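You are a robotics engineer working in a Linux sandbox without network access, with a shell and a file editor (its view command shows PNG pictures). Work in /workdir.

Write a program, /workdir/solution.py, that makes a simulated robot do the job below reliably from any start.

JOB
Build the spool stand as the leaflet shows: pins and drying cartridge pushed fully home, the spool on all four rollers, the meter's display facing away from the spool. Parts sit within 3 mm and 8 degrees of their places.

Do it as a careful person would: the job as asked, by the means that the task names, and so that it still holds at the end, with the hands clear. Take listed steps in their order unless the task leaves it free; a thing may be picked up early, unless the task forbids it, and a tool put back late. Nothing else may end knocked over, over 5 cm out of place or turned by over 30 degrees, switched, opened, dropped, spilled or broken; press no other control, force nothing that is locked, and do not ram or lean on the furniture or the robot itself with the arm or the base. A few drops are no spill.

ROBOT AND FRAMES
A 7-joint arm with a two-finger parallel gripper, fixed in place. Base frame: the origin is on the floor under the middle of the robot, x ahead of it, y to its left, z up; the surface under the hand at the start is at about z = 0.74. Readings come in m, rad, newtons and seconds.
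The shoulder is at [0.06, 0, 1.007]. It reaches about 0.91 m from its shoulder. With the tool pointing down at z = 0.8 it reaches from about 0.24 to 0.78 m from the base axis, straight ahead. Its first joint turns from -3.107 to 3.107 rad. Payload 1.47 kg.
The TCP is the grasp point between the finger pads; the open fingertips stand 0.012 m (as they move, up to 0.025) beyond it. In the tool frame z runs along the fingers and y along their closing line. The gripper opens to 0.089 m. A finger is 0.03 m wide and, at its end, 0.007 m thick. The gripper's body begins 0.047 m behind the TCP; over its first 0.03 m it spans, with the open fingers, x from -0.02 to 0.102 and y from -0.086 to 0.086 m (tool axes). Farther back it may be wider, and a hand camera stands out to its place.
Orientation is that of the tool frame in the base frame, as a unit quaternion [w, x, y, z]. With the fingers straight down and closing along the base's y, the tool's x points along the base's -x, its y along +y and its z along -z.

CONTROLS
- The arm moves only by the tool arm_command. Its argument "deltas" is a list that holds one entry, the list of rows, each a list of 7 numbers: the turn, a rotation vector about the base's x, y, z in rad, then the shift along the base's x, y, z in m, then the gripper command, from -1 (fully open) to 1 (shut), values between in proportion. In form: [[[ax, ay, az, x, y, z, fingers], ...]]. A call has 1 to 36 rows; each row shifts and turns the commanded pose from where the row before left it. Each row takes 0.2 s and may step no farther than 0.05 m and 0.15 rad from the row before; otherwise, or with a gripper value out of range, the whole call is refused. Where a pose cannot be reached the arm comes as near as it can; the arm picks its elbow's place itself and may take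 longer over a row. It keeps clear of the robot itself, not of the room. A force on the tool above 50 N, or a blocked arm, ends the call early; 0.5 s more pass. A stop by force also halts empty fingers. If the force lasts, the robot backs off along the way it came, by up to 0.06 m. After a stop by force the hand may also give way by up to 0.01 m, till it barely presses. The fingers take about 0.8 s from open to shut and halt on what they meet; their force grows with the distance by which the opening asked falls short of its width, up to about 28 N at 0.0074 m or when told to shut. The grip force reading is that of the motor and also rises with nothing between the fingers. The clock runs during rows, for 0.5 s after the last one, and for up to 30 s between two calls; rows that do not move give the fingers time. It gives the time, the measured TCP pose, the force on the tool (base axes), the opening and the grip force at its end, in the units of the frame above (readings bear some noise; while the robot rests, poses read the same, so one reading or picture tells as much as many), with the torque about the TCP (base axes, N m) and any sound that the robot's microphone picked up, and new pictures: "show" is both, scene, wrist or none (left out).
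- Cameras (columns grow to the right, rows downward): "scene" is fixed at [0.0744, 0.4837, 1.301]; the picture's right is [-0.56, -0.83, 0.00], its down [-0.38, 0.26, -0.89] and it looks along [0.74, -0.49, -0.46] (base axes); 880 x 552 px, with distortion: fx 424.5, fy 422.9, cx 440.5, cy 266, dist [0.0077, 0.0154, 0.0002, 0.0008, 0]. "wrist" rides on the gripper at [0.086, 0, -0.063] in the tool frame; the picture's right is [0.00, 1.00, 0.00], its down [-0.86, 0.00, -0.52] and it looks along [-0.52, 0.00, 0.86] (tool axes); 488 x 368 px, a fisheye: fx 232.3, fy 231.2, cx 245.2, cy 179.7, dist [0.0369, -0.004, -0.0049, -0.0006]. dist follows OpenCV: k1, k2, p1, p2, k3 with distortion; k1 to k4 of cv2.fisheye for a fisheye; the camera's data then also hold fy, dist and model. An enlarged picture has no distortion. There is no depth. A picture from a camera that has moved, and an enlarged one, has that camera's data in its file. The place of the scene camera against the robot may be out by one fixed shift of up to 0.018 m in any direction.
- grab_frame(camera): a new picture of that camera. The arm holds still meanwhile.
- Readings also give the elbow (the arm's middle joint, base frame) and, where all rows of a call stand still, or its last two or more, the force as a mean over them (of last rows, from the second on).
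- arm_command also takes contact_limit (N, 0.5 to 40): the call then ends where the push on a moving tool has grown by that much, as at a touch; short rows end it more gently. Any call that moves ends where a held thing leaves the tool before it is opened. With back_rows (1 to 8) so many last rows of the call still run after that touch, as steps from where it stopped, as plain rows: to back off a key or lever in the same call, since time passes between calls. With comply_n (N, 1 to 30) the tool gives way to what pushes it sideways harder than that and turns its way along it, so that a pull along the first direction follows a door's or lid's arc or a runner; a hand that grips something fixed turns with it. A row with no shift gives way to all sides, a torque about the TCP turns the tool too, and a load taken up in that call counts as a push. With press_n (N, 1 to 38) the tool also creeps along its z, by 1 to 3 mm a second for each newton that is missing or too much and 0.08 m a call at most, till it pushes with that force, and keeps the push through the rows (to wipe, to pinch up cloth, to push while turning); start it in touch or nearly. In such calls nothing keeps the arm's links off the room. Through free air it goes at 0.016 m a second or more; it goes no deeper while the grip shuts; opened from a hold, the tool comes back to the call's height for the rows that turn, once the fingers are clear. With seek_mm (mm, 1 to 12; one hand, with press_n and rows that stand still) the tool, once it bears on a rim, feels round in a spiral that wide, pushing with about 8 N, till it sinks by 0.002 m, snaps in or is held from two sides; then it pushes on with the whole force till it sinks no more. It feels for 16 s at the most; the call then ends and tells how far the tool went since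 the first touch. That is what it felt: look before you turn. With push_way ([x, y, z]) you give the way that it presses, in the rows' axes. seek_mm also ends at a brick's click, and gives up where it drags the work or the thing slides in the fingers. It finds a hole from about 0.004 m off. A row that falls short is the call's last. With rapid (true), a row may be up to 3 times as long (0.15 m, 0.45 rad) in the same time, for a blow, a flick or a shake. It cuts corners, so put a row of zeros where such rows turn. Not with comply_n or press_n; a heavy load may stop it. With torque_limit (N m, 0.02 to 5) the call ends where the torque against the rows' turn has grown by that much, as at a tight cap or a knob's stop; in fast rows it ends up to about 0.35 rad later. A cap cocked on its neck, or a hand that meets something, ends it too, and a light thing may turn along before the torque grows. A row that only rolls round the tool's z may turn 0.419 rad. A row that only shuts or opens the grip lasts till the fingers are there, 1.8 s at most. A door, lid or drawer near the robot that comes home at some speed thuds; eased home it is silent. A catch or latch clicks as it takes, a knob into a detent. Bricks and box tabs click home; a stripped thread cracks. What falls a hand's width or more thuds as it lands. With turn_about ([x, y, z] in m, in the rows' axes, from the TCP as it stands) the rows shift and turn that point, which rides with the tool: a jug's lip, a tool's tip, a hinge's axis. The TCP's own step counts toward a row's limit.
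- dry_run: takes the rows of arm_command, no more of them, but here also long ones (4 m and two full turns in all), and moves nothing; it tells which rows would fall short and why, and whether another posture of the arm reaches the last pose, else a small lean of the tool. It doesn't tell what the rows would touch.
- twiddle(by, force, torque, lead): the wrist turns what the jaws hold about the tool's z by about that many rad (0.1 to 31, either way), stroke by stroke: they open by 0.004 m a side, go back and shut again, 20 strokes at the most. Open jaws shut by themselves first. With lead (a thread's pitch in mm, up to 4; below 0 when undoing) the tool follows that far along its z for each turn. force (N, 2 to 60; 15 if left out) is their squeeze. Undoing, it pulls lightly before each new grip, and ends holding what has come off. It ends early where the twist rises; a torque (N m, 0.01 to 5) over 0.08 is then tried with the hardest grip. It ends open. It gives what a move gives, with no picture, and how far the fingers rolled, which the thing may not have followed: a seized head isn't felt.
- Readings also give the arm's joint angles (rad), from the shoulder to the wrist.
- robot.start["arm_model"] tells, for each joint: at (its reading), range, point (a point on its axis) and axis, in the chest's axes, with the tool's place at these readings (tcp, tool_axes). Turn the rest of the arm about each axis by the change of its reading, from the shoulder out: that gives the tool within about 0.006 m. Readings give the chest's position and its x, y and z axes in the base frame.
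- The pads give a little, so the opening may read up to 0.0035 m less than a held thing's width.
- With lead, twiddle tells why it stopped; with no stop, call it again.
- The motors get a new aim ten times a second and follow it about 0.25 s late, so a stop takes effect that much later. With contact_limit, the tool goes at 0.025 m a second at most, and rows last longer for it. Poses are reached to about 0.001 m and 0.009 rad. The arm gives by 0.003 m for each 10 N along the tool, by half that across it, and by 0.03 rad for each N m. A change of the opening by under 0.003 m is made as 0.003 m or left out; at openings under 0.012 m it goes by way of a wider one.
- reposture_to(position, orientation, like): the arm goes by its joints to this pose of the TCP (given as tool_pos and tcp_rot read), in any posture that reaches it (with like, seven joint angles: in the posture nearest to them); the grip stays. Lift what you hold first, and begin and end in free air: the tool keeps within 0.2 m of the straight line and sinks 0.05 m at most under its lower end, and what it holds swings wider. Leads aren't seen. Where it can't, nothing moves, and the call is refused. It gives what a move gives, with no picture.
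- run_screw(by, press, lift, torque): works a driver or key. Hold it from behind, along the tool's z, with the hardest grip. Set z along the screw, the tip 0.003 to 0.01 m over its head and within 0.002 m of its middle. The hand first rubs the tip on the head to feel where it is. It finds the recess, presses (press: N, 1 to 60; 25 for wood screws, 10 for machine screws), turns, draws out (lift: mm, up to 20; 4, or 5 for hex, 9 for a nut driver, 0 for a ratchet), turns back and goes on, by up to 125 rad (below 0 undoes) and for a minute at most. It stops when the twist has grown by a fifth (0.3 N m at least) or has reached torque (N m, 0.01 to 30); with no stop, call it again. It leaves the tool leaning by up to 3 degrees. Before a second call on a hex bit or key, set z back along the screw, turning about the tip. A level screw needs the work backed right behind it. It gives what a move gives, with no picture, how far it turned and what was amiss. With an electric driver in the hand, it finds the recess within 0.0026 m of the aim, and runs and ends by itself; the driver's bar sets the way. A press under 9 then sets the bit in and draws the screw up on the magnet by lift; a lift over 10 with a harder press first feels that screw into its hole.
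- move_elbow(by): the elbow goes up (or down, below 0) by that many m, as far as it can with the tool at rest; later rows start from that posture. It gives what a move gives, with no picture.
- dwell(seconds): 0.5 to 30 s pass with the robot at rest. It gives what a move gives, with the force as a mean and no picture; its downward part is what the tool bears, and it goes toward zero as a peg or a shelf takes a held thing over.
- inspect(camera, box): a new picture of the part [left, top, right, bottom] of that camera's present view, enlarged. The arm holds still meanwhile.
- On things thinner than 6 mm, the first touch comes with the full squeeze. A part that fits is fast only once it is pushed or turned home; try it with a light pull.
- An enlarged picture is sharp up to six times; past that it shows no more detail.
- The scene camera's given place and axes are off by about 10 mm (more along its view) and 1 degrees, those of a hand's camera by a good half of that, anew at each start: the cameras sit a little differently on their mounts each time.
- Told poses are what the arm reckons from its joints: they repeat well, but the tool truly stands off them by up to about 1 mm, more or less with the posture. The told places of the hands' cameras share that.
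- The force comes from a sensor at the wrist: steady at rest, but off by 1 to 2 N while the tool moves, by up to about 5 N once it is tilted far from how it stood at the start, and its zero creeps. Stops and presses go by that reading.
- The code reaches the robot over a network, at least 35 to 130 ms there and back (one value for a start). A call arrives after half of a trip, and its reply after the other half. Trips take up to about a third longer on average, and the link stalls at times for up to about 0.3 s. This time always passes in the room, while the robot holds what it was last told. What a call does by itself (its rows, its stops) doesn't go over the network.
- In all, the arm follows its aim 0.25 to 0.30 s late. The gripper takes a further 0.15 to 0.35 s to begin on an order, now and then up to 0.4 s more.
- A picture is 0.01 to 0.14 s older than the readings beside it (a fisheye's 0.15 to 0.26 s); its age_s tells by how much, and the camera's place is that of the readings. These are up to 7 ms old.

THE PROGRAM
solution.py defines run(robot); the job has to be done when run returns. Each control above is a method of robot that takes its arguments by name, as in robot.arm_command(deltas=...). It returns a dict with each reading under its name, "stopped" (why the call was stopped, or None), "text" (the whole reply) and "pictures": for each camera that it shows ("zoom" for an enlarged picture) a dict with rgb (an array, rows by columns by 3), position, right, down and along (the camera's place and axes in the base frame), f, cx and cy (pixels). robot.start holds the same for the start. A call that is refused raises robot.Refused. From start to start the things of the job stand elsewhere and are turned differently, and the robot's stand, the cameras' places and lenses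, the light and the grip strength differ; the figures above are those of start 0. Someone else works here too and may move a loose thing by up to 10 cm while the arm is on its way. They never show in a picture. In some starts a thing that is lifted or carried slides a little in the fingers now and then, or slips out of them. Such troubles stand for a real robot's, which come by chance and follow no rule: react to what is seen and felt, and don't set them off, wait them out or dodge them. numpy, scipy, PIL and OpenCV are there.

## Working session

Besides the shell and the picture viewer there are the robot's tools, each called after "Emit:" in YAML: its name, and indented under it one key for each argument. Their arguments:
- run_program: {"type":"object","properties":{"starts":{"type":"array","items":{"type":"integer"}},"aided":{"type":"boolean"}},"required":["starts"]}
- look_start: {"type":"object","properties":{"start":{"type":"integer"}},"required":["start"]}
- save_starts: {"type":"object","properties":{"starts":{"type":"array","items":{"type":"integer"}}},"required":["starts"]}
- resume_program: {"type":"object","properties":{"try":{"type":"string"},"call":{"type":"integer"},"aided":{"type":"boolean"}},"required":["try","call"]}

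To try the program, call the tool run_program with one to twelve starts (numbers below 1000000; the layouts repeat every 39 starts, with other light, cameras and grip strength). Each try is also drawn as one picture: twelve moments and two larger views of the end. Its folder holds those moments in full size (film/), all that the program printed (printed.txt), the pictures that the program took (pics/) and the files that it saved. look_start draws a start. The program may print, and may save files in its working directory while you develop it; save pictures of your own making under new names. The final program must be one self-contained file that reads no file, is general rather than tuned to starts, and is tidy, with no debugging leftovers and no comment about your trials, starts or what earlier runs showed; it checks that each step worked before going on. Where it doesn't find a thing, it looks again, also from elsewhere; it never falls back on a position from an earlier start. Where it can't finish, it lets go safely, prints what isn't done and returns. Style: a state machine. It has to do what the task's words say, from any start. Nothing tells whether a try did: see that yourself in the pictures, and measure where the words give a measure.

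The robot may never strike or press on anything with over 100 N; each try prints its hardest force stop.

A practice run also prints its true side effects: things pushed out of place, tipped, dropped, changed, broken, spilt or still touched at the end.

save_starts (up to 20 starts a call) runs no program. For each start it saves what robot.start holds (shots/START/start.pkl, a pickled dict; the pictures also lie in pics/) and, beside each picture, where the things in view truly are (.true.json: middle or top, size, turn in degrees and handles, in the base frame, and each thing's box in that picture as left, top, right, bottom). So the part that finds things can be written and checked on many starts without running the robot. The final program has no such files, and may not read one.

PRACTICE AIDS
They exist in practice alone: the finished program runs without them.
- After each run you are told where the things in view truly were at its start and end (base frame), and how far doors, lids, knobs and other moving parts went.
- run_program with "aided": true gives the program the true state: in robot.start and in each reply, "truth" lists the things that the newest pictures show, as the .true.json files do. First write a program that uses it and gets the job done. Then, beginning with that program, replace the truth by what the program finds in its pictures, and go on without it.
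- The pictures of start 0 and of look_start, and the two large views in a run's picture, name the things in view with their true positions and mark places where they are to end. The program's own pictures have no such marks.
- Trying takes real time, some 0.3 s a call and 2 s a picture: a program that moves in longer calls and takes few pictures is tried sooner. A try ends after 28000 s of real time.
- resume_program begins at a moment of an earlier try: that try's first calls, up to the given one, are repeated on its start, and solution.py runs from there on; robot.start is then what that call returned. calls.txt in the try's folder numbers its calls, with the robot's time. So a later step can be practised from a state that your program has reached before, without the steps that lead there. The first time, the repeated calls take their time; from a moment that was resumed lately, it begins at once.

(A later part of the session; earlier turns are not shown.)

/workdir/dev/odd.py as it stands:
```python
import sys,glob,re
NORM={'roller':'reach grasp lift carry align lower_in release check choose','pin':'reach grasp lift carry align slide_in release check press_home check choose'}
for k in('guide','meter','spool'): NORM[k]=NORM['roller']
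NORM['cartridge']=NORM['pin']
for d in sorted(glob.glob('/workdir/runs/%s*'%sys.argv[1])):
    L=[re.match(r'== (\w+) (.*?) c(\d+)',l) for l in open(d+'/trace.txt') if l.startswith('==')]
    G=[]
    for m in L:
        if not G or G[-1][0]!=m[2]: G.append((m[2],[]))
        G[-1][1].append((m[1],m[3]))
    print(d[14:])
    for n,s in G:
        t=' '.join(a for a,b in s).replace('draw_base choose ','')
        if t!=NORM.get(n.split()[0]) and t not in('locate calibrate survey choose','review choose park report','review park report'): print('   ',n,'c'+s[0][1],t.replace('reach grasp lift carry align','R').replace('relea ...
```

Emit:
run_program:
  starts: [144,146,400,401,402,403,404,405,406,407,408,409]

```text
start 144: the program ran to its end; ended at 688 s after 361 calls; force stops 0; side effects: none; picture: runs/047_start144/film.png
truly, at the start (base frame, m): roller stand base middle [0.419, 0.467, 0.766], turned -107.0 degrees; orange roller middle [0.137, 0.519, 0.764], turned 16.0 degrees; yellow axle pin middle [0.118, 0.585, 0.764], turned 106.0 degrees; orange roller middle [0.191, 0.535, 0.764], turned 16.0 degrees; yellow axle pin middle [0.172, 0.601, 0.764], turned 106.0 degrees; orange roller middle [0.433, 0.233, 0.764], turned 49.0 degrees; yellow axle pin middle [0.485, 0.187, 0.764], turned 139.0 degrees; orange roller middle [0.47, 0.275, 0.764], turned 49.0 degrees; yellow axle pin middle [0.522, 0.229, 0.764], turned 139.0 degrees; small red spool middle [0.318, 0.643, 0.828], turned -51.0 degrees; white drying cartridge middle [0.613, 0.342, 0.776], turned 104.0 degrees; green filament guide middle [0.645, 0.179, 0.782], turned -57.0 degrees; damp meter middle [0.362, 0.313, 0.756], turned 41.0 degrees; roller holder middle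 [0.153, 0.565, 0.751], turned -74.0 degrees
truly, at the end (base frame, m): roller stand base middle [0.419, 0.457, 0.766], turned -111.0 degrees; orange roller middle [0.473, 0.415, 0.783], turned 159.0 degrees; yellow axle pin middle [0.471, 0.408, 0.784], turned -21.0 degrees; orange roller middle [0.413, 0.481, 0.783], turned -21.0 degrees; yellow axle pin middle [0.415, 0.487, 0.784], turned 159.0 degrees; orange roller middle [0.487, 0.452, 0.783], turned 159.0 degrees; yellow axle pin middle [0.49, 0.459, 0.784], turned 159.0 degrees; orange roller middle [0.398, 0.443, 0.783], turned -21.0 degrees; yellow axle pin middle [0.396, 0.437, 0.784], turned -21.0 degrees; small red spool middle [0.318, 0.643, 0.828], turned -51.0 degrees; white drying cartridge middle [0.613, 0.342, 0.776], turned 104.0 degrees; green filament guide middle [0.359, 0.512, 0.789], turned 69.0 degrees; damp meter middle [0.286, 0.31, 0.756], turned -133.0 degrees; roller holder middle [0.482, 0.228, 0.751], turned -41.0 degrees; roller holder middle [0.154, 0.565, 0.751], turned -74.0 degrees; cartridge rest middle [0.612, 0.346, 0.748], turned -76.0 degrees
base yaw -111
Not done: meter, spool, cartridge.

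start 146: the program ran to its end; ended at 766 s after 412 calls; force stops 0; side effects: none; picture: runs/047_start146/film.png
truly, at the start (base frame, m): roller stand base middle [0.235, 0.392, 0.766], turned -120.0 degrees; orange roller middle [0.091, 0.516, 0.764], turned 28.0 degrees; yellow axle pin middle [0.059, 0.577, 0.764], turned 118.0 degrees; orange roller middle [0.14, 0.542, 0.764], turned 28.0 degrees; yellow axle pin middle [0.108, 0.603, 0.764], turned 118.0 degrees; orange roller middle [0.357, 0.282, 0.764], turned 44.0 degrees; yellow axle pin middle [0.406, 0.233, 0.764], turned 135.0 degrees; orange roller middle [0.397, 0.322, 0.764], turned 44.0 degrees; yellow axle pin middle [0.446, 0.273, 0.764], turned 135.0 degrees; small red spool middle [0.298, 0.696, 0.828], turned -64.0 degrees; white drying cartridge middle [0.551, 0.36, 0.776], turned 126.0 degrees; green filament guide middle [0.554, 0.199, 0.782], turned -10.0 degrees; damp meter middle [0.411, 0.552, 0.756], turned 17.0 degrees; roller holder middle [0.405, 0.274, 0.751], turned -45.0 degrees; roller holder middle [0.097, 0.564, 0.751], turned -62.0 degrees
truly, at the end (base frame, m): roller stand base middle [0.23, 0.39, 0.766], turned -121.0 degrees; orange roller middle [0.206, 0.381, 0.783], turned 149.0 degrees; yellow axle pin middle [0.3, 0.379, 0.784], turned -31.0 degrees; orange roller middle [0.228, 0.416, 0.783], turned 150.0 degrees; yellow axle pin middle [0.231, 0.421, 0.784], turned -31.0 degrees; orange roller middle [0.297, 0.374, 0.783], turned 149.0 degrees; yellow axle pin middle [0.203, 0.375, 0.784], turned 149.0 degrees; orange roller middle [0.275, 0.339, 0.783], turned -158.0 degrees; yellow axle pin middle [0.272, 0.333, 0.784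], turned 148.0 degrees; small red spool middle [0.252, 0.379, 0.855], turned -31.0 degrees; white drying cartridge middle [0.246, 0.369, 0.854], turned -31.0 degrees; green filament guide middle [0.18, 0.455, 0.789], turned 58.0 degrees; damp meter middle [0.149, 0.406, 0.768], turned -122.0 degrees; roller holder middle [0.097, 0.564, 0.751], turned -62.0 degrees; roller holder middle [0.406, 0.274, 0.751], turned -46.0 degrees
base yaw -121
The spool stand is built.

start 400: the program ran to its end; ended at 674 s after 372 calls; force stops 0; side effects: none; picture: runs/047_start400/film.png
truly, at the start (base frame, m): roller stand base middle [0.424, 0.453, 0.766], turned -72.0 degrees; orange roller middle [0.204, 0.458, 0.764], turned 41.0 degrees; yellow axle pin middle [0.159, 0.51, 0.764], turned 130.0 degrees; orange roller middle [0.246, 0.494, 0.764], turned 41.0 degrees; yellow axle pin middle [0.202, 0.547, 0.764], turned 130.0 degrees; orange roller middle [0.406, 0.186, 0.764], turned 63.0 degrees; yellow axle pin middle [0.468, 0.154, 0.764], turned 153.0 degrees; orange roller middle [0.432, 0.236, 0.764], turned 63.0 degrees; yellow axle pin middle [0.493, 0.204, 0.764], turned 153.0 degrees; small red spool middle [0.326, 0.637, 0.828], turned -41.0 degrees; white drying cartridge middle [0.595, 0.348, 0.776], turned 171.0 degrees; green filament guide middle [0.719, 0.15, 0.782], turned -74.0 degrees; damp meter middle [0.639, 0.215, 0.756], turned 93.0 degrees; roller holder middle [0.199, 0.507, 0.751], turned -50.0 degrees
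truly, at the end (base frame, m): roller stand base middle [0.426, 0.453, 0.766], turned -72.0 degrees; orange roller middle [0.482, 0.492, 0.783], turned 15.0 degrees; yellow axle pin middle [0.48, 0.499, 0.784], turned 18.0 degrees; orange roller middle [0.405, 0.468, 0.783], turned 16.0 degrees; yellow axle pin middle [0.403, 0.475, 0.784], turned 18.0 degrees; orange roller middle [0.417, 0.429, 0.783], turned 18.0 degrees; yellow axle pin middle [0.419, 0.423, 0.784], turned -164.0 degrees; small red spool middle [0.449, 0.462, 0.855], turned -162.0 degrees; white drying cartridge middle [0.452, 0.451, 0.854], turned -162.0 degrees; green filament guide middle [0.343, 0.458, 0.789], turned 107.0 degrees; damp meter middle [0.361, 0.403, 0.768], turned -72.0 degrees; spool chock middle [0.326, 0.637, 0.756], turned -39.0 degrees; roller holder middle [0.199, 0.507, 0.751], turned -50.0 degrees; leaflet middle [0.706, 0.574, 0.873], turned -54.0 degrees; cartridge rest middle [0.59, 0.348, 0.748], turned -9.0 degrees; roller holder middle [0.454, 0.192, 0.751], turned -27.0 degrees
base yaw -72
The spool stand is built.

start 401: the program ran to its end; ended at 1933 s after 731 calls; force stops 0; side effects: none; picture: runs/047_start401/film.png
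truly, at the start (base frame, m): roller stand base middle [0.352, 0.361, 0.766], turned 1.0 degrees; orange roller middle [0.145, 0.462, 0.764], turned 19.0 degrees; yellow axle pin middle [0.123, 0.528, 0.764], turned 108.0 degrees; orange roller middle [0.198, 0.48, 0.764], turned 19.0 degrees; yellow axle pin middle [0.176, 0.546, 0.764], turned 108.0 degrees; orange roller middle [0.46, 0.201, 0.764], turned 42.0 degrees; yellow axle pin middle [0.507, 0.15, 0.764], turned 132.0 degrees; orange roller middle [0.502, 0.239, 0.764], turned 42.0 degrees; yellow axle pin middle [0.548, 0.188, 0.764], turned 132.0 degrees; small red spool middle [0.422, 0.575, 0.828], turned -52.0 degrees; white drying cartridge middle [0.597, 0.321, 0.776], turned 159.0 degrees; green filament guide middle [0.74, 0.183, 0.782], turned -53.0 degrees; damp meter middle [0.61, 0.12, 0.756], turned -59.0 degrees; roller holder middle [0.508, 0.19, 0.751], turned -48.0 degrees; cartridge rest middle [0.593, 0.322, 0.748], turned -21.0 degrees; guide holder middle [0.716, 0.165, 0.746], turned -53.0 degrees
truly, at the end (base frame, m): roller stand base middle [0.338, 0.361, 0.766], turned 5.0 degrees; orange roller middle [0.312, 0.424, 0.783], turned 93.0 degrees; yellow axle pin middle [0.359, 0.428, 0.784], turned 95.0 degrees; yellow axle pin middle [0.305, 0.423, 0.784], turned 95.0 degrees; orange roller middle [0.352, 0.427, 0.783], turned 95.0 degrees; small red spool middle [0.335, 0.385, 0.855], turned 64.0 degrees; white drying cartridge middle [0.369, 0.388, 0.851], turned -175.0 degrees; green filament guide middle [0.316, 0.281, 0.789], turned 5.0 degrees; damp meter middle [0.373, 0.287, 0.768], turned 5.0 degrees; leaflet middle [0.71, 0.595, 0.873], turned -36.0 degrees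; cartridge rest middle [0.593, 0.322, 0.748], turned -21.0 degrees; guide holder middle [0.716, 0.165, 0.746], turned -53.0 degrees; roller holder middle [0.508, 0.191, 0.751], turned -48.0 degrees; spool chock middle [0.422, 0.575, 0.756], turned -49.0 degrees
base yaw 5
Not done: cartridge.

start 402: the program ran to its end; ended at 725 s after 379 calls; force stops 0; side effects: none; picture: runs/047_start402/film.png
truly, at the start (base frame, m): roller stand base middle [0.431, -0.011, 0.766], turned 122.0 degrees; orange roller middle [0.331, 0.225, 0.764], turned -28.0 degrees; yellow axle pin middle [0.364, 0.285, 0.764], turned 61.0 degrees; orange roller middle [0.38, 0.198, 0.764], turned -28.0 degrees; yellow axle pin middle [0.414, 0.258, 0.764], turned 61.0 degrees; orange roller middle [0.416, -0.191, 0.764], turned 0.0 degrees; yellow axle pin middle [0.417, -0.26, 0.764], turned 90.0 degrees; orange roller middle [0.472, -0.191, 0.764], turned 0.0 degrees; yellow axle pin middle [0.473, -0.26, 0.764], turned 90.0 degrees; small red spool middle [0.557, 0.191, 0.828], turned -114.0 degrees; white drying cartridge middle [0.602, -0.104, 0.776], turned 74.0 degrees; green filament guide middle [0.477, -0.355, 0.782], turned -76.0 degrees; damp meter middle [0.548, -0.311, 0.756], turned 132.0 degrees; roller holder middle [0.444, -0.231, 0.751], turned -90.0 degrees; cartridge rest middle [0.603, -0.1, 0.748], turned -106.0 degrees; guide holder middle [0.448, -0.362, 0.746], turned -76.0 degrees
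truly, at the end (base frame, m): roller stand base middle [0.43, -0.011, 0.766], turned 123.0 degrees; orange roller middle [0.364, -0.029, 0.783], turned -147.0 degrees; orange roller middle [0.432, 0.014, 0.783], turned 31.0 degrees; yellow axle pin middle [0.428, 0.02, 0.784], turned 33.0 degrees; orange roller middle [0.454, -0.02, 0.783], turned -147.0 degrees; yellow axle pin middle [0.361, -0.023, 0.784], turned -147.0 degrees; small red spool middle [0.41, -0.025, 0.855], turned 28.0 degrees; white drying cartridge middle [0.403, -0.016, 0.853], turned 29.0 degrees; green filament guide middle [0.511, 0.006, 0.789], turned -57.0 degrees; damp meter middle [0.48, 0.055, 0.768], turned 123.0 degrees; roller holder middle [0.375, 0.246, 0.751], turned -119.0 degrees; spool chock middle [0.557, 0.191, 0.756], turned -111.0 degrees; cartridge rest middle [0.603, -0.1, 0.748], turned -106.0 degrees; roller holder middle [0.444, -0.231, 0.751], turned -90.0 degrees
base yaw 123
The spool stand is built.

start 403: the program ran to its end; ended at 845 s after 433 calls; force stops 0; side effects: none; picture: runs/047_start403/film.png
truly, at the start (base frame, m): roller stand base middle [0.508, 0.4, 0.766], turned -54.0 degrees; orange roller middle [0.263, 0.402, 0.764], turned 44.0 degrees; yellow axle pin middle [0.215, 0.452, 0.764], turned 134.0 degrees; orange roller middle [0.303, 0.441, 0.764], turned 44.0 degrees; yellow axle pin middle [0.256, 0.491, 0.764], turned 134.0 degrees; orange roller middle [0.453, 0.149, 0.764], turned 51.0 degrees; yellow axle pin middle [0.506, 0.105, 0.764], turned 141.0 degrees; orange roller middle [0.488, 0.192, 0.764], turned 51.0 degrees; yellow axle pin middle [0.541, 0.149, 0.764], turned 141.0 degrees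; small red spool middle [0.413, 0.535, 0.828], turned -85.0 degrees; white drying cartridge middle [0.688, 0.308, 0.776], turned 124.0 degrees; green filament guide middle [0.77, 0.153, 0.782], turned -21.0 degrees; damp meter middle [0.689, 0.014, 0.756], turned 134.0 degrees; roller holder middle [0.255, 0.451, 0.751], turned -46.0 degrees; spool chock middle [0.413, 0.535, 0.756], turned -82.0 degrees; roller holder middle [0.501, 0.145, 0.751], turned -39.0 degrees
truly, at the end (base frame, m): roller stand base middle [0.501, 0.375, 0.766], turned -58.0 degrees; orange roller middle [0.545, 0.428, 0.783], turned 28.0 degrees; yellow axle pin middle [0.542, 0.433, 0.784], turned 32.0 degrees; yellow axle pin middle [0.473, 0.391, 0.784], turned -149.0 degrees; orange roller middle [0.477, 0.385, 0.783], turned -153.0 degrees; small red spool middle [0.521, 0.39, 0.855], turned 32.0 degrees; white drying cartridge middle [0.527, 0.38, 0.854], turned -145.0 degrees; green filament guide middle [0.42, 0.36, 0.789], turned 122.0 degrees; damp meter middle [0.45, 0.311, 0.768], turned -58.0 degrees; spool chock middle [0.413, 0.535, 0.756], turned -82.0 degrees; leaflet middle [0.738, 0.558, 0.873], turned -51.0 degrees; cartridge rest middle [0.685, 0.312, 0.748], turned -56.0 degrees; roller holder middle [0.255, 0.45, 0.751], turned -46.0 degrees; roller holder middle [0.501, 0.145, 0.751], turned -39.0 degrees
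The meter slipped out of the fingers.
base yaw -59
The spool stand is built.

start 404: the program ran to its end; ended at 1167 s after 424 calls; force stops 0; side effects: none; picture: runs/047_start404/film.png
truly, at the start (base frame, m): roller stand base middle [0.387, 0.561, 0.766], turned 140.0 degrees; orange roller middle [0.136, 0.61, 0.764], turned 47.0 degrees; yellow axle pin middle [0.085, 0.657, 0.764], turned 137.0 degrees; orange roller middle [0.174, 0.651, 0.764], turned 47.0 degrees; yellow axle pin middle [0.123, 0.698, 0.764], turned 137.0 degrees; orange roller middle [0.365, 0.334, 0.764], turned 49.0 degrees; yellow axle pin middle [0.418, 0.289, 0.764], turned 140.0 degrees; orange roller middle [0.402, 0.377, 0.764], turned 49.0 degrees; yellow axle pin middle [0.454, 0.332, 0.764], turned 140.0 degrees; small red spool middle [0.229, 0.765, 0.828], turned -51.0 degrees; white drying cartridge middle [0.573, 0.516, 0.776], turned 138.0 degrees; green filament guide middle [0.634, 0.372, 0.782], turned -27.0 degrees; damp meter middle [0.517, 0.364, 0.756], turned 45.0 degrees; roller holder middle [0.414, 0.33, 0.751], turned -40.0 degrees; guide holder middle [0.62, 0.346, 0.746], turned -27.0 degrees
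truly, at the end (base frame, m): roller stand base middle [0.349, 0.607, 0.766], turned 144.0 degrees; orange roller middle [0.374, 0.608, 0.783], turned 54.0 degrees; yellow axle pin middle [0.336, 0.635, 0.784], turned -126.0 degrees; orange roller middle [0.294, 0.566, 0.783], turned -125.0 degrees; yellow axle pin middle [0.288, 0.571, 0.784], turned 54.0 degrees; orange roller middle [0.327, 0.543, 0.783], turned -127.0 degrees; yellow axle pin middle [0.332, 0.539, 0.784], turned 54.0 degrees; orange roller middle [0.341, 0.631, 0.783], turned 54.0 degrees; yellow axle pin middle [0.379, 0.603, 0.784], turned 58.0 degrees; small red spool middle [0.229, 0.765, 0.828], turned -51.0 degrees; white drying cartridge middle [0.573, 0.516, 0.776], turned 138.0 degrees; green filament guide middle [0.459, 0.549, 0.777], turned 0.0 degrees; damp meter middle [0.517, 0.364, 0.756], turned 45.0 degrees; cartridge rest middle [0.569, 0.519, 0.748], turned -42.0 degrees; leaflet middle [0.61, 0.744, 0.873], turned -53.0 degrees; roller holder middle [0.414, 0.33, 0.751], turned -40.0 degrees
base yaw 144
Not done: guide, meter, spool, cartridge.

start 405: the program ran to its end; ended at 721 s after 380 calls; force stops 0; side effects: none; picture: runs/047_start405/film.png
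truly, at the start (base frame, m): roller stand base middle [0.328, 0.465, 0.766], turned 176.0 degrees; orange roller middle [0.083, 0.454, 0.764], turned 42.0 degrees; yellow axle pin middle [0.038, 0.506, 0.764], turned 132.0 degrees; orange roller middle [0.125, 0.491, 0.764], turned 42.0 degrees; yellow axle pin middle [0.079, 0.543, 0.764], turned 132.0 degrees; orange roller middle [0.385, 0.287, 0.764], turned 46.0 degrees; yellow axle pin middle [0.435, 0.239, 0.764], turned 136.0 degrees; orange roller middle [0.424, 0.328, 0.764], turned 46.0 degrees; yellow axle pin middle [0.474, 0.28, 0.764], turned 136.0 degrees; small red spool middle [0.199, 0.68, 0.828], turned -38.0 degrees; white drying cartridge middle [0.545, 0.374, 0.776], turned 122.0 degrees; green filament guide middle [0.666, 0.269, 0.782], turned -47.0 degrees; damp meter middle [0.48, 0.113, 0.756], turned -25.0 degrees; roller holder middle [0.078, 0.503, 0.751], turned -48.0 degrees; roller holder middle [0.433, 0.28, 0.751], turned -44.0 degrees
truly, at the end (base frame, m): roller stand base middle [0.326, 0.468, 0.766], turned 177.0 degrees; orange roller middle [0.302, 0.404, 0.783], turned 86.0 degrees; yellow axle pin middle [0.295, 0.405, 0.784], turned -94.0 degrees; orange roller middle [0.307, 0.484, 0.783], turned 86.0 degrees; yellow axle pin middle [0.3, 0.484, 0.784], turned 87.0 degrees; orange roller middle [0.342, 0.402, 0.783], turned 87.0 degrees; yellow axle pin middle [0.349, 0.401, 0.784], turned 87.0 degrees; orange roller middle [0.347, 0.482, 0.783], turned -94.0 degrees; yellow axle pin middle [0.354, 0.481, 0.784], turned 87.0 degrees; small red spool middle [0.199, 0.68, 0.828], turned -38.0 degrees; white drying cartridge middle [0.545, 0.374, 0.776], turned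 122.0 degrees; green filament guide middle [0.25, 0.31, 0.777], turned 0.0 degrees; damp meter middle [0.48, 0.113, 0.756], turned -25.0 degrees; roller holder middle [0.433, 0.28, 0.751], turned -44.0 degrees
base yaw 177
Not done: guide, meter, spool, cartridge.

start 406: the program ran to its end; ended at 709 s after 386 calls; force stops 0; side effects: none; picture: runs/047_start406/film.png
truly, at the start (base frame, m): roller stand base middle [0.335, 0.401, 0.766], turned -31.0 degrees; orange roller middle [0.127, 0.526, 0.764], turned 37.0 degrees; yellow axle pin middle [0.087, 0.581, 0.764], turned 126.0 degrees; orange roller middle [0.173, 0.559, 0.764], turned 37.0 degrees; yellow axle pin middle [0.132, 0.615, 0.764], turned 126.0 degrees; orange roller middle [0.448, 0.28, 0.764], turned 22.0 degrees; yellow axle pin middle [0.475, 0.216, 0.764], turned 112.0 degrees; orange roller middle [0.5, 0.301, 0.764], turned 22.0 degrees; yellow axle pin middle [0.527, 0.237, 0.764], turned 112.0 degrees; small red spool middle [0.378, 0.627, 0.828], turned -45.0 degrees; white drying cartridge middle [0.578, 0.464, 0.776], turned 128.0 degrees; green filament guide middle [0.72, 0.313, 0.782], turned -22.0 degrees; damp meter middle [0.556, 0.125, 0.756], turned -169.0 degrees; spool chock middle [0.378, 0.627, 0.756], turned -42.0 degrees; roller holder middle [0.126, 0.575, 0.751], turned -54.0 degrees; roller holder middle [0.49, 0.254, 0.751], turned -68.0 degrees
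truly, at the end (base frame, m): roller stand base middle [0.334, 0.402, 0.766], turned -31.0 degrees; yellow axle pin middle [0.345, 0.472, 0.784], turned -121.0 degrees; orange roller middle [0.35, 0.469, 0.783], turned 58.0 degrees; yellow axle pin middle [0.303, 0.403, 0.784], turned 59.0 degrees; orange roller middle [0.309, 0.4, 0.783], turned 49.0 degrees; small red spool middle [0.346, 0.425, 0.855], turned -121.0 degrees; white drying cartridge middle [0.356, 0.419, 0.856], turned -119.0 degrees; green filament guide middle [0.269, 0.352, 0.789], turned -31.0 degrees; damp meter middle [0.318, 0.322, 0.768], turned -31.0 degrees; roller holder middle [0.126, 0.575, 0.751], turned -54.0 degrees; spool chock middle [0.378, 0.627, 0.756], turned -42.0 degrees; roller holder middle [0.489, 0.253, 0.751], turned -68.0 degrees; cartridge rest middle [0.575, 0.468, 0.748], turned -52.0 degrees
base yaw -31
The spool stand is built.

start 407: the program ran to its end; ended at 706 s after 390 calls; force stops 0; side effects: none; picture: runs/047_start407/film.png
truly, at the start (base frame, m): roller stand base middle [0.4, 0.485, 0.766], turned -64.0 degrees; orange roller middle [0.146, 0.559, 0.764], turned 39.0 degrees; yellow axle pin middle [0.102, 0.612, 0.764], turned 129.0 degrees; orange roller middle [0.189, 0.594, 0.764], turned 39.0 degrees; yellow axle pin middle [0.146, 0.648, 0.764], turned 129.0 degrees; orange roller middle [0.427, 0.309, 0.764], turned 51.0 degrees; yellow axle pin middle [0.481, 0.266, 0.764], turned 141.0 degrees; orange roller middle [0.462, 0.353, 0.764], turned 51.0 degrees; yellow axle pin middle [0.516, 0.309, 0.764], turned 141.0 degrees; small red spool middle [0.351, 0.718, 0.828], turned -34.0 degrees; white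 drying cartridge middle [0.593, 0.419, 0.776], turned 124.0 degrees; green filament guide middle [0.663, 0.246, 0.782], turned -57.0 degrees; damp meter middle [0.664, 0.354, 0.756], turned 56.0 degrees; roller holder middle [0.142, 0.607, 0.751], turned -51.0 degrees
truly, at the end (base frame, m): roller stand base middle [0.404, 0.487, 0.766], turned -62.0 degrees; yellow axle pin middle [0.474, 0.493, 0.784], turned 28.0 degrees; orange roller middle [0.452, 0.536, 0.783], turned 28.0 degrees; yellow axle pin middle [0.448, 0.542, 0.784], turned -152.0 degrees; orange roller middle [0.381, 0.498, 0.783], turned 14.0 degrees; yellow axle pin middle [0.378, 0.504, 0.784], turned 28.0 degrees; small red spool middle [0.426, 0.5, 0.855], turned -152.0 degrees; white drying cartridge middle [0.431, 0.489, 0.856], turned -145.0 degrees; green filament guide middle [0.322, 0.477, 0.789], turned 118.0 degrees; damp meter middle [0.349, 0.426, 0.768], turned -62.0 degrees; spool chock middle [0.351, 0.718, 0.756], turned -31.0 degrees; cartridge rest middle [0.591, 0.422, 0.748], turned -56.0 degrees; roller holder middle [0.142, 0.607, 0.751], turned -51.0 degrees; roller holder middle [0.476, 0.306, 0.751], turned -39.0 degrees; leaflet middle [0.674, 0.705, 0.873], turned -55.0 degrees
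base yaw -62
The spool stand is built.

start 408: the program ran to its end; ended at 1654 s after 664 calls; force stops 0; side effects: none; picture: runs/047_start408/film.png
truly, at the start (base frame, m): roller stand base middle [0.303, 0.48, 0.766], turned 135.0 degrees; orange roller middle [0.047, 0.503, 0.764], turned 38.0 degrees; yellow axle pin middle [0.005, 0.557, 0.764], turned 127.0 degrees; orange roller middle [0.091, 0.537, 0.764], turned 38.0 degrees; yellow axle pin middle [0.049, 0.592, 0.764], turned 127.0 degrees; orange roller middle [0.344, 0.318, 0.764], turned 42.0 degrees; yellow axle pin middle [0.39, 0.267, 0.764], turned 132.0 degrees; orange roller middle [0.385, 0.356, 0.764], turned 42.0 degrees; yellow axle pin middle [0.432, 0.305, 0.764], turned 132.0 degrees; small red spool middle [0.228, 0.701, 0.828], turned -49.0 degrees; white drying cartridge middle [0.503, 0.431, 0.776], turned 130.0 degrees; green filament guide middle [0.549, 0.199, 0.782], turned -70.0 degrees; damp meter middle [0.228, 0.258, 0.756], turned 110.0 degrees; roller holder middle [0.391, 0.308, 0.751], turned -48.0 degrees; cartridge rest middle [0.5, 0.435, 0.748], turned -50.0 degrees; guide holder middle [0.521, 0.189, 0.746], turned -70.0 degrees
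truly, at the end (base frame, m): roller stand base middle [0.303, 0.484, 0.766], turned 135.0 degrees; orange roller middle [0.243, 0.452, 0.783], turned 44.0 degrees; yellow axle pin middle [0.238, 0.457, 0.784], turned -135.0 degrees; orange roller middle [0.271, 0.423, 0.783], turned 45.0 degrees; yellow axle pin middle [0.276, 0.418, 0.784], turned -135.0 degrees; orange roller middle [0.3, 0.509, 0.783], turned 45.0 degrees; yellow axle pin middle [0.294, 0.514, 0.784], turned 45.0 degrees; small red spool middle [0.287, 0.465, 0.855], turned -135.0 degrees; white drying cartridge middle [0.278, 0.473, 0.856], turned -136.0 degrees; green filament guide middle [0.379, 0.518, 0.789], turned -45.0 degrees; damp meter middle [0.338, 0.558, 0.768], turned 135.0 degrees; roller holder middle [0.045, 0.552, 0.751], turned -53.0 degrees; roller holder middle [0.392, 0.308, 0.751], turned -48.0 degrees
base yaw -43
Not done: cartridge.

start 409: the program ran to its end; ended at 759 s after 404 calls; force stops 0; side effects: none; picture: runs/047_start409/film.png
truly, at the start (base frame, m): roller stand base middle [0.5, 0.422, 0.766], turned -82.0 degrees; orange roller middle [0.297, 0.442, 0.764], turned 54.0 degrees; yellow axle pin middle [0.241, 0.483, 0.764], turned 143.0 degrees; orange roller middle [0.33, 0.487, 0.764], turned 54.0 degrees; yellow axle pin middle [0.275, 0.528, 0.764], turned 143.0 degrees; orange roller middle [0.503, 0.151, 0.764], turned 51.0 degrees; yellow axle pin middle [0.557, 0.108, 0.764], turned 142.0 degrees; orange roller middle [0.538, 0.195, 0.764], turned 51.0 degrees; yellow axle pin middle [0.592, 0.152, 0.764], turned 142.0 degrees; small red spool middle [0.387, 0.624, 0.828], turned -32.0 degrees; white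 drying cartridge middle [0.616, 0.293, 0.776], turned 129.0 degrees; green filament guide middle [0.746, 0.134, 0.782], turned -49.0 degrees; damp meter middle [0.761, 0.298, 0.756], turned -36.0 degrees; roller holder middle [0.552, 0.148, 0.751], turned -38.0 degrees; guide holder middle [0.723, 0.114, 0.746], turned -49.0 degrees
truly, at the end (base frame, m): roller stand base middle [0.499, 0.422, 0.766], turned -82.0 degrees; orange roller middle [0.481, 0.441, 0.783], turned -160.0 degrees; yellow axle pin middle [0.488, 0.393, 0.784], turned 8.0 degrees; yellow axle pin middle [0.48, 0.447, 0.784], turned -173.0 degrees; orange roller middle [0.561, 0.452, 0.783], turned 7.0 degrees; orange roller middle [0.487, 0.4, 0.783], turned -172.0 degrees; yellow axle pin middle [0.56, 0.458, 0.784], turned 8.0 degrees; small red spool middle [0.524, 0.428, 0.855], turned -172.0 degrees; white drying cartridge middle [0.525, 0.416, 0.854], turned -172.0 degrees; green filament guide middle [0.418, 0.441, 0.789], turned 98.0 degrees; damp meter middle [0.427, 0.384, 0.768], turned -82.0 degrees; leaflet middle [0.674, 0.63, 0.873], turned -43.0 degrees; spool chock middle [0.387, 0.624, 0.756], turned -30.0 degrees; roller holder middle [0.281, 0.489, 0.751], turned -37.0 degrees; cartridge rest middle [0.613, 0.297, 0.748], turned -51.0 degrees; roller holder middle [0.553, 0.149, 0.751], turned -38.0 degrees
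base yaw -82
The spool stand is built.
```

```bash
cd /workdir; cat dev/st.sh dev/tr.sh; for r in 144 401 404 405 408; do echo "--- $r"; dev/st.sh 047_start$r 60; done
```

```text
#!/bin/bash
# st.sh RUN [tail]: states only
grep "^== " $(ls -d /workdir/runs/$1* | LC_ALL=C sort | head -1)/trace.txt | sed -E 's/^== ([a-z_]+) (.*) c([0-9]+) cpu.*/\2|\1:\3/' | awk -F'|' '{if($1!=p){printf "\n[%s] ",$1;p=$1} printf "%s ",$2}' | tail -${2:-20}; echo
#!/bin/bash
# tr.sh [run prefix|-] [from-regex] [to-regex]
if [ "$1" = "-" ] || [ -z "$1" ]; then d=$(ls -d /workdir/runs/* | tail -1); else d=$(ls -d /workdir/runs/$1* | LC_ALL=C sort | head -1); fi
awk -v a="${2:-.}" -v b="${3:-ZZZZ}" 'f&&$0~b{exit} $0~a{f=1} f' $d/trace.txt | sed -E 's/ q3 [-0-9.]+//; s/ cpu[0-9]+ real[0-9]+//; s/ +/ /g; s/\[ /[/g; s/ \]/]/g' | cut -c1-${W:-260}
--- 144

[None] locate:0 calibrate:5 survey:20 choose:62 
[roller 1] draw_base:62 choose:62 reach:62 grasp:66 lift:68 carry:70 align:71 lower_in:75 release:79 check:81 choose:82 
[roller 2] reach:82 grasp:86 lift:88 carry:90 align:91 lower_in:95 release:100 check:102 choose:103 
[roller 3] reach:103 grasp:107 lift:109 carry:111 align:112 lower_in:116 release:119 check:121 choose:122 
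[roller 4] reach:122 grasp:126 lift:128 carry:130 align:131 lower_in:135 release:140 check:142 choose:143 
[pin 1] reach:143 grasp:148 lift:150 carry:152 align:154 slide_in:158 release:167 check:169 press_home:170 check:177 choose:178 
[pin 2] reach:178 grasp:182 lift:184 carry:186 align:187 slide_in:191 release:200 check:202 press_home:203 check:210 choose:211 
[pin 3] reach:211 grasp:215 lift:217 carry:219 align:221 slide_in:225 carry:231 align:232 slide_in:236 release:243 check:245 press_home:246 check:261 choose:262 
[pin 4] reach:262 grasp:266 lift:268 carry:270 align:271 slide_in:275 release:284 check:286 press_home:287 check:294 choose:295 
[guide] reach:295 grasp:298 lift:300 carry:302 align:304 lower_in:308 release:311 check:313 choose:314 
[meter] reach:314 grasp:318 lift:320 carry:322 align:323 lower_in:327 release:332 check:334 choose:337 reach:337 grasp:341 lift:343 carry:345 align:346 carry:347 align:348 carry:353 set_down:353 give_up:353 park:360 report:361 
--- 401

[None] locate:0 calibrate:5 survey:14 choose:53 
[roller 1] draw_base:53 choose:53 reach:53 grasp:57 lift:59 carry:61 align:62 lower_in:66 release:69 check:71 choose:72 
[roller 2] reach:72 grasp:76 lift:78 carry:80 align:81 lower_in:85 release:88 check:90 choose:91 
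[roller 3] reach:91 grasp:95 lift:97 carry:99 align:100 lower_in:104 release:107 check:109 choose:110 
[roller 4] reach:110 grasp:114 lift:116 carry:118 align:119 lower_in:123 release:126 check:128 choose:129 
[pin 1] reach:129 grasp:133 lift:135 carry:137 align:139 slide_in:143 release:152 check:154 press_home:155 check:162 choose:163 
[pin 2] reach:163 grasp:167 lift:169 carry:171 align:172 slide_in:176 release:185 check:187 press_home:188 check:195 choose:196 
[pin 3] reach:196 grasp:200 lift:202 carry:204 align:205 slide_in:209 release:216 check:218 press_home:219 check:234 choose:235 
[pin 4] reach:235 grasp:239 lift:241 carry:243 align:245 slide_in:249 carry:255 align:256 slide_in:260 carry:266 align:267 slide_in:271 carry:275 align:276 slide_in:280 carry:286 set_down:286 survey:290 choose:303 draw_base:303 choose:303 reach:303 grasp:307 lift:309 carry:311 align:312 slide_in:316 release:325 check:327 press_home:328 check:335 choose:336 
[guide] reach:336 grasp:341 lift:343 carry:345 align:347 lower_in:351 release:356 check:358 choose:359 
[meter] reach:359 grasp:364 lift:366 carry:368 align:369 lower_in:373 release:376 check:378 choose:381 
[spool] reach:381 grasp:385 lift:387 carry:389 align:391 lower_in:395 release:398 check:400 choose:401 
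[cartridge] reach:401 grasp:405 lift:407 carry:409 align:411 slide_in:415 release:420 check:422 survey:428 survey:448 survey:486 choose:528 draw_base:528 choose:528 survey:528 choose:554 draw_base:554 choose:554 survey:554 choose:586 draw_base:586 choose:586 survey:586 choose:621 draw_base:621 choose:621 survey:621 choose:654 draw_base:654 choose:654 survey:654 choose:688 draw_base:688 choose:688 survey:688 choose:730 draw_base:730 choose:730 survey:730 give_up:730 park:730 report:731 
--- 404

[None] locate:0 calibrate:5 survey:17 choose:57 
[roller 1] draw_base:57 survey:61 choose:71 draw_base:71 survey:82 choose:94 draw_base:94 choose:94 reach:94 grasp:98 lift:100 carry:102 align:103 lower_in:107 release:110 check:112 choose:113 
[roller 2] reach:113 grasp:118 lift:120 carry:122 align:123 lower_in:127 release:130 check:132 choose:133 
[roller 3] reach:133 grasp:137 lift:139 carry:141 align:142 lower_in:146 release:151 check:153 choose:154 
[roller 4] reach:154 grasp:158 lift:160 carry:162 align:165 lower_in:169 release:172 check:174 choose:175 
[pin 1] reach:175 grasp:179 lift:181 carry:183 align:184 slide_in:188 release:197 check:199 press_home:200 check:207 choose:208 
[pin 2] reach:208 grasp:212 lift:214 carry:216 align:217 slide_in:221 release:228 check:230 press_home:231 check:238 choose:239 
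[pin 3] reach:239 grasp:243 lift:245 carry:247 align:248 slide_in:252 release:261 check:263 press_home:264 check:271 choose:272 
[pin 4] reach:272 grasp:277 lift:279 carry:281 align:284 slide_in:288 release:297 check:299 press_home:300 check:307 choose:308 
[guide] reach:308 grasp:313 lift:315 carry:317 set_down:317 survey:321 choose:332 draw_base:332 choose:332 reach:332 grasp:336 lift:338 carry:340 set_down:340 survey:344 choose:357 draw_base:357 choose:357 reach:357 grasp:361 lift:363 carry:365 set_down:365 survey:369 choose:388 draw_base:388 choose:388 reach:388 grasp:392 lift:394 carry:396 set_down:396 survey:400 choose:411 draw_base:411 choose:411 reach:411 grasp:415 lift:417 carry:419 set_down:419 give_up:419 park:423 report:424 
--- 405

[None] locate:0 calibrate:5 survey:18 choose:59 
[roller 1] draw_base:59 choose:59 reach:59 grasp:63 lift:65 carry:67 align:68 lower_in:72 release:75 check:77 choose:78 
[roller 2] reach:78 grasp:82 lift:84 carry:86 align:87 lower_in:91 carry:99 align:100 carry:101 align:102 lower_in:106 release:111 check:113 choose:114 
[roller 3] reach:114 grasp:118 lift:120 carry:122 align:123 lower_in:127 release:130 check:132 choose:133 
[roller 4] reach:133 grasp:137 lift:139 carry:141 align:142 lower_in:146 release:149 check:151 choose:152 
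[pin 1] reach:152 grasp:156 lift:158 carry:160 align:161 slide_in:165 release:174 check:176 press_home:177 check:184 choose:185 
[pin 2] reach:185 grasp:190 lift:192 carry:194 align:195 slide_in:199 release:208 check:210 press_home:211 check:218 choose:219 
[pin 3] reach:219 grasp:223 lift:225 carry:227 align:228 slide_in:232 release:241 check:243 press_home:244 check:251 choose:252 
[pin 4] reach:252 grasp:256 lift:258 carry:260 align:261 slide_in:265 release:274 check:276 press_home:277 check:284 choose:285 
[guide] reach:285 grasp:288 lift:290 carry:292 align:294 carry:295 set_down:295 survey:299 survey:305 survey:315 choose:327 draw_base:327 choose:327 survey:327 choose:335 draw_base:335 choose:335 survey:335 choose:343 draw_base:343 choose:343 survey:343 choose:355 draw_base:355 choose:355 survey:355 choose:361 draw_base:361 choose:361 survey:361 choose:369 draw_base:369 choose:369 survey:369 choose:379 draw_base:379 choose:379 survey:379 give_up:379 park:379 report:380 
--- 408

[None] locate:0 calibrate:5 survey:16 choose:55 
[roller 1] draw_base:55 choose:55 reach:55 grasp:59 lift:61 carry:63 align:64 lower_in:68 release:71 check:73 choose:74 
[roller 2] reach:74 grasp:78 lift:80 carry:82 align:83 lower_in:87 release:90 check:92 choose:93 
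[roller 3] reach:93 grasp:97 lift:99 carry:101 align:102 lower_in:106 release:109 check:111 choose:112 
[roller 4] reach:112 grasp:116 lift:118 carry:120 align:121 lower_in:125 release:128 check:130 choose:131 
[pin 1] reach:131 grasp:135 lift:137 carry:139 align:140 slide_in:144 release:153 check:155 press_home:156 check:163 choose:164 
[pin 2] reach:164 grasp:168 lift:170 carry:172 align:174 slide_in:178 release:187 check:189 press_home:190 check:197 choose:198 
[pin 3] reach:198 grasp:202 lift:204 carry:206 align:208 slide_in:212 carry:218 align:219 slide_in:223 release:232 check:234 press_home:235 check:242 choose:243 
[pin 4] reach:243 grasp:247 lift:249 carry:251 align:252 slide_in:256 release:265 check:267 press_home:268 check:275 choose:276 
[guide] reach:276 grasp:279 lift:281 carry:283 align:285 lower_in:289 release:292 check:294 choose:295 
[meter] reach:295 grasp:299 lift:301 carry:303 align:304 lower_in:308 release:313 check:315 choose:318 
[spool] reach:318 grasp:322 lift:324 carry:326 align:328 lower_in:332 release:335 check:337 choose:338 
[cartridge] reach:338 grasp:342 lift:344 carry:346 align:348 slide_in:352 release:359 check:361 press_home:362 check:382 choose:385 
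[None] review:385 choose:398 
[cartridge] survey:398 survey:419 survey:451 choose:484 draw_base:484 choose:484 survey:484 choose:512 draw_base:512 choose:512 survey:512 choose:538 draw_base:538 choose:538 survey:538 choose:560 draw_base:560 choose:560 survey:560 choose:586 draw_base:586 choose:586 survey:586 choose:620 draw_base:620 choose:620 survey:620 choose:663 draw_base:663 choose:663 survey:663 give_up:663 park:663 report:664 
```

```bash
cd /workdir; python3 dev/odd.py 047 | cut -c1-220
```

```text
047_start144
    pin 3 c211 R slide_in carry align slide_in P
    meter c314 R lower_in C R carry align carry set_down give_up park report
047_start146
    pin 3 c199 R slide_in carry align slide_in P
    meter c298 reach survey choose R lower_in C
047_start400
047_start401
    pin 4 c235 R slide_in carry align slide_in carry align slide_in carry align slide_in carry set_down survey choose R slide_in P
    cartridge c401 R slide_in release check survey survey survey choose survey choose survey choose survey choose survey choose survey choose survey choose survey give_up park report
047_start402
047_start403
    roller 1 c59 draw_base survey choose R lower_in C
    meter c313 reach grasp lift carry lost survey choose R lower_in C
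047_start404
    roller 1 c57 draw_base survey choose draw_base survey choose R lower_in C
    guide c308 reach grasp lift carry set_down survey choose reach grasp lift carry set_down survey choose reach grasp lift carry set_down survey choose reach grasp lift carry set_down survey choose reach grasp lift carr
047_start405
    roller 2 c78 R lower_in carry align carry align lower_in C
    guide c285 R carry set_down survey survey survey choose survey choose survey choose survey choose survey choose survey choose survey choose survey give_up park report
047_start406
047_start407
047_start408
    pin 3 c198 R slide_in carry align slide_in P
    None c385 review choose
    cartridge c398 survey survey survey choose survey choose survey choose survey choose survey choose survey choose survey choose survey give_up park report
047_start409
    roller 1 c64 R lower_in carry align carry align lower_in C
```

```bash
cd /workdir; W=200 dev/tr.sh 047_start144 "== lower_in meter" "== park"
```

```text
== lower_in meter c327 held [-0.5 0.1 23.5] [180. -0.2 -179.9]
 c328 t616 3 [337.9 459.7 801.2] e [0.2 -0.2 0.2] 7 F [-0.4, 0.4, -0.1] w13.9/18 q7 -0.1 
 c329 t617 10 [338. 460. 797.7] e [0.3 0.1 0.] 7 F [-0.5, 0.2, 0.4] w13.9/18 q7 -0.1 STOP
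 c330 t618 7 [338. 460. 797.7] e [0.3 0.1 0.] 7 F [-0.5, 0.3, 0.4] w13.9/17 q7 -0.1 STOP
 c331 t622 3 [337.5 459.5 791.2] e [-0.2 -0.4 -6.5] 5 F [-0.5, 0.4, 0.4] w13.9/18 q7 -0.1 STOP the tool went since the first touch: [-0.0003, -0.0006, -0.0064] stopped in row 3: it sank and bears agai
 #198 sight_base base [419.3 457.4 740.] [0. -0. -110.9] d [-0.2 0. 0. -0.1 -0. -26.5] m0.11 s0.99 c0.79 seen0.04 = 1.38
 #199 sight_held meter [337.6 458.8 767.7] [0.1 -0.1 -111.2] d [0.1 -0. 0. 0.7 2.4 -1.] m0.52 s0.94 c0.96 seen0.30 = 1.42
== release meter c332 held [-0.5 0.2 23.5] [179.8 -0.2 -179.8]
 c333 t623 1 [337.5 459.5 791.2] e [0. 0. 0.] 0 F [-0.5, 0.3, 0.2] w26.0/0 q7 -0.1 
 c334 t625 6 [337.6 459.6 841.6] e [0.2 -0.2 0.4] 0 F [-0.4, 0.1, -0.1] w26.0/0 q7 -0.1 
== check meter c334
 #200 sight_base base [419.3 456.7 740.1] [0. -0. -111.] d [-0.2 -0.7 0.1 -0.2 -0. 40.1] m0.24 s0.92 c0.94 seen0.08 = 1.40
 #201 sight_fitted meter [337.6 458.2 767.6] [0.1 -0.4 -110.9] d [0.2 0. 0.1 -6.1 0.8 1.7] m1.38 s0.82 c1.00 seen0.96 = 1.31
 c336 t629 14 [374.3 448.3 908.8] e [0.1 -0. -0.5] 6 F [-0.7, 0.6, 0.0] w26.0/0 q7 1.2 
 display True -1.0 0.513046733604309 0.4586254 [337.6 458.2 767.6] [-0.1 0.4 69.1]
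== choose meter c337
== reach meter c337
 c338 t630 1 [374.2 448.4 908.9] e [-0. 0.1 -0.4] 6 F [-0.7, 0.5, 0.0] w26.0/0 q7 1.2 
 c339 t634 17 [331.4 442.4 909.6] e [0. 0. 0.3] 2 F [-0.4, 1.1, 0.2] w26.0/0 q7 2.9 
 c340 t638 3 [332.2 442.2 838.7] e [0.8 -0.2 0.] 2 F [-0.6, 1.2, 0.2] w26.0/0 q7 2.8 
 #203 refit meter [335.9 455.3 770.6] [0.9 1.1 69.2] d [-1.7 -2.9 3. -6.1 20.6 -67.4] m1.01 s0.91 c0.76 seen1.00 = 1.29
== grasp meter c341
 c342 t641 5 [335.5 451.5 793.7] e [0.7 0.1 0.3] 4 F [-0.4, 1.1, 0.2] w26.0/0 q7 2.7 
 c343 t642 1 [335.6 451.4 793.8] e [0.8 0. 0.4] 4 F [-0.4, 0.9, 0.2] w13.9/17 q7 2.7 
== lift meter c343 held [1.6 0. 23.] [-180. -15. -180.]
 c344 t644 4 [335. 451.1 813.9] e [0.2 -0.3 0.5] 4 F [-0.7, 1.1, -0.1] w13.9/17 q7 2.7 
 #204 sight_held meter [336. 455.3 791.1] [1.2 0.6 68.9] d [-0.1 0.2 -0.1 4.1 0.6 -3.4] m0.59 s0.74 c0.78 seen0.76 = 1.13
 #205 sight_held meter [336.1 455.8 789.9] [1.5 6. 69.1] d [0.3 1.5 -1.2 -49. 26.4 -1.9] m0.65 s0.74 c0.94 seen0.76 = 1.21
 #206 sight_held meter [337.2 458.9 787.6] [1.5 -0.7 68.8] d [0.7 2.3 2.2 27.1 -2.8 -5.7] m0.97 s0.85 c0.99 seen0.75 = 1.34
== carry meter c345 held [1.5 0.2 23.2] [-179.9 -14.8 -179.8]
 c346 t652 28 [339.1 462.7 810.6] e [0.2 0.3 0.1] 3 F [-0.4, -0.6, -0.4] w13.9/18 q7 -0.0 
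== align meter c346 held [1.5 0.2 23.2] [-179.9 -14.8 -179.8]
 #207 sight_held meter [337.7 458.5 786.5] [-0.2 -0.5 -111.] d [0.1 0. -1.3 -6.6 6. 0.7] m0.10 s0.57 c0.35 seen0.32 = 0.75
 #208 sight_held meter [338.2 460. 783.2] [-0.3 4.2 -111.2] d [0.1 0. -4.3 4.7 1.8 -2.7] m0.55 s0.87 c1.00 seen0.25 = 1.36
== carry meter c347 held [4.3 0.2 27.2] [179.8 -19. -179.6]
 c348 t654 4 [339.4 463.1 814.6] e [0.6 0.3 -0.2] 6 F [-0.6, -1.1, -0.2] w13.9/17 q7 -0.0 
== align meter c348 held [4.3 0.2 27.2] [179.8 -19. -179.6]
 #209 sight_held meter [338. 458.5 787.5] [0.2 0. -110.7] d [-0. 0. -0. -0.4 -1. 0.2] m0.49 s0.89 c0.99 seen0.25 = 1.39
 #210 sight_base base [419.1 456.8 739.9] [0. 0. -111.] d [-0.2 0.1 -0.1 0.3 -0.3 0.1] m0.62 s0.62 c0.86 seen0.26 = 1.05
 #211 sight_base base [419.1 457.1 739.9] [0. -0. -111.4] d [-0.2 0.4 -0.1 -0.1 -0.1 29.2] m0.49 s0.61 c0.94 seen0.25 = 1.08
 c351 t656 2 [339. 462.5 807.1] e [0.3 -0.4 -0.4] 6 F [-0.7, -0.7, -0.3] w13.9/17 q7 -0.0 
 #212 sight_held meter [337.6 457.9 780.] [0.1 0. -110.7] d [0. 0. 0. 0. 0. 0.] m0.00 s0.00 c0.00 seen0.00 = 0.00
 #213 sight_held meter [336.9 456.1 780.4] [0.2 -4. -110.7] d [0. 0. 0. 0. 0. 0.] m0.00 s0.00 c0.00 seen0.00 = 0.00
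 #214 sight_held meter [355. 509.2 817.8] [6.7 -40.4 -115.3] d [23.4 67.1 27.6 -6.2 -85.7 -4.] m0.31 s0.80 c0.51 seen0.66 = 1.06
 c353 t658 2 [338.7 462.9 820.1] e [0. 0. 0.6] 7 F [-0.5, -1.0, -0.6] w13.9/17 q7 -0.0 
== carry meter c353 held [43.2 -1.2 -26.1] [-175.2 21.5 -176.1]
== set_down meter c353 held [43.2 -1.2 -26.1] [-175.2 21.5 -176.1]
== give_up meter c353 held [43.2 -1.2 -26.1] [-175.2 21.5 -176.1]
 c354 t660 7 [338.8 463. 1050.6] e [0.1 0.1 0.6] 6 F [-0.4, -0.9, -0.4] w13.9/18 q7 -0.1 
 c358 t681 92 [291.3 317. 785.3] e [0.4 -0.3 0.1] 3 F [-0.6, 1.6, 0.6] w13.9/18 q7 0.4 STOP
 c359 t682 1 [291.3 317. 785.3] e [0.4 -0.3 0.1] 3 F [-0.3, 1.7, 0.2] w26.0/0 q7 0.4 
 c360 t685 6 [273.7 298.2 828.1] e [0.2 -0.3 0.] 3 F [-0.6, 1.8, 0.1] w26.0/0 q7 1.3 
```

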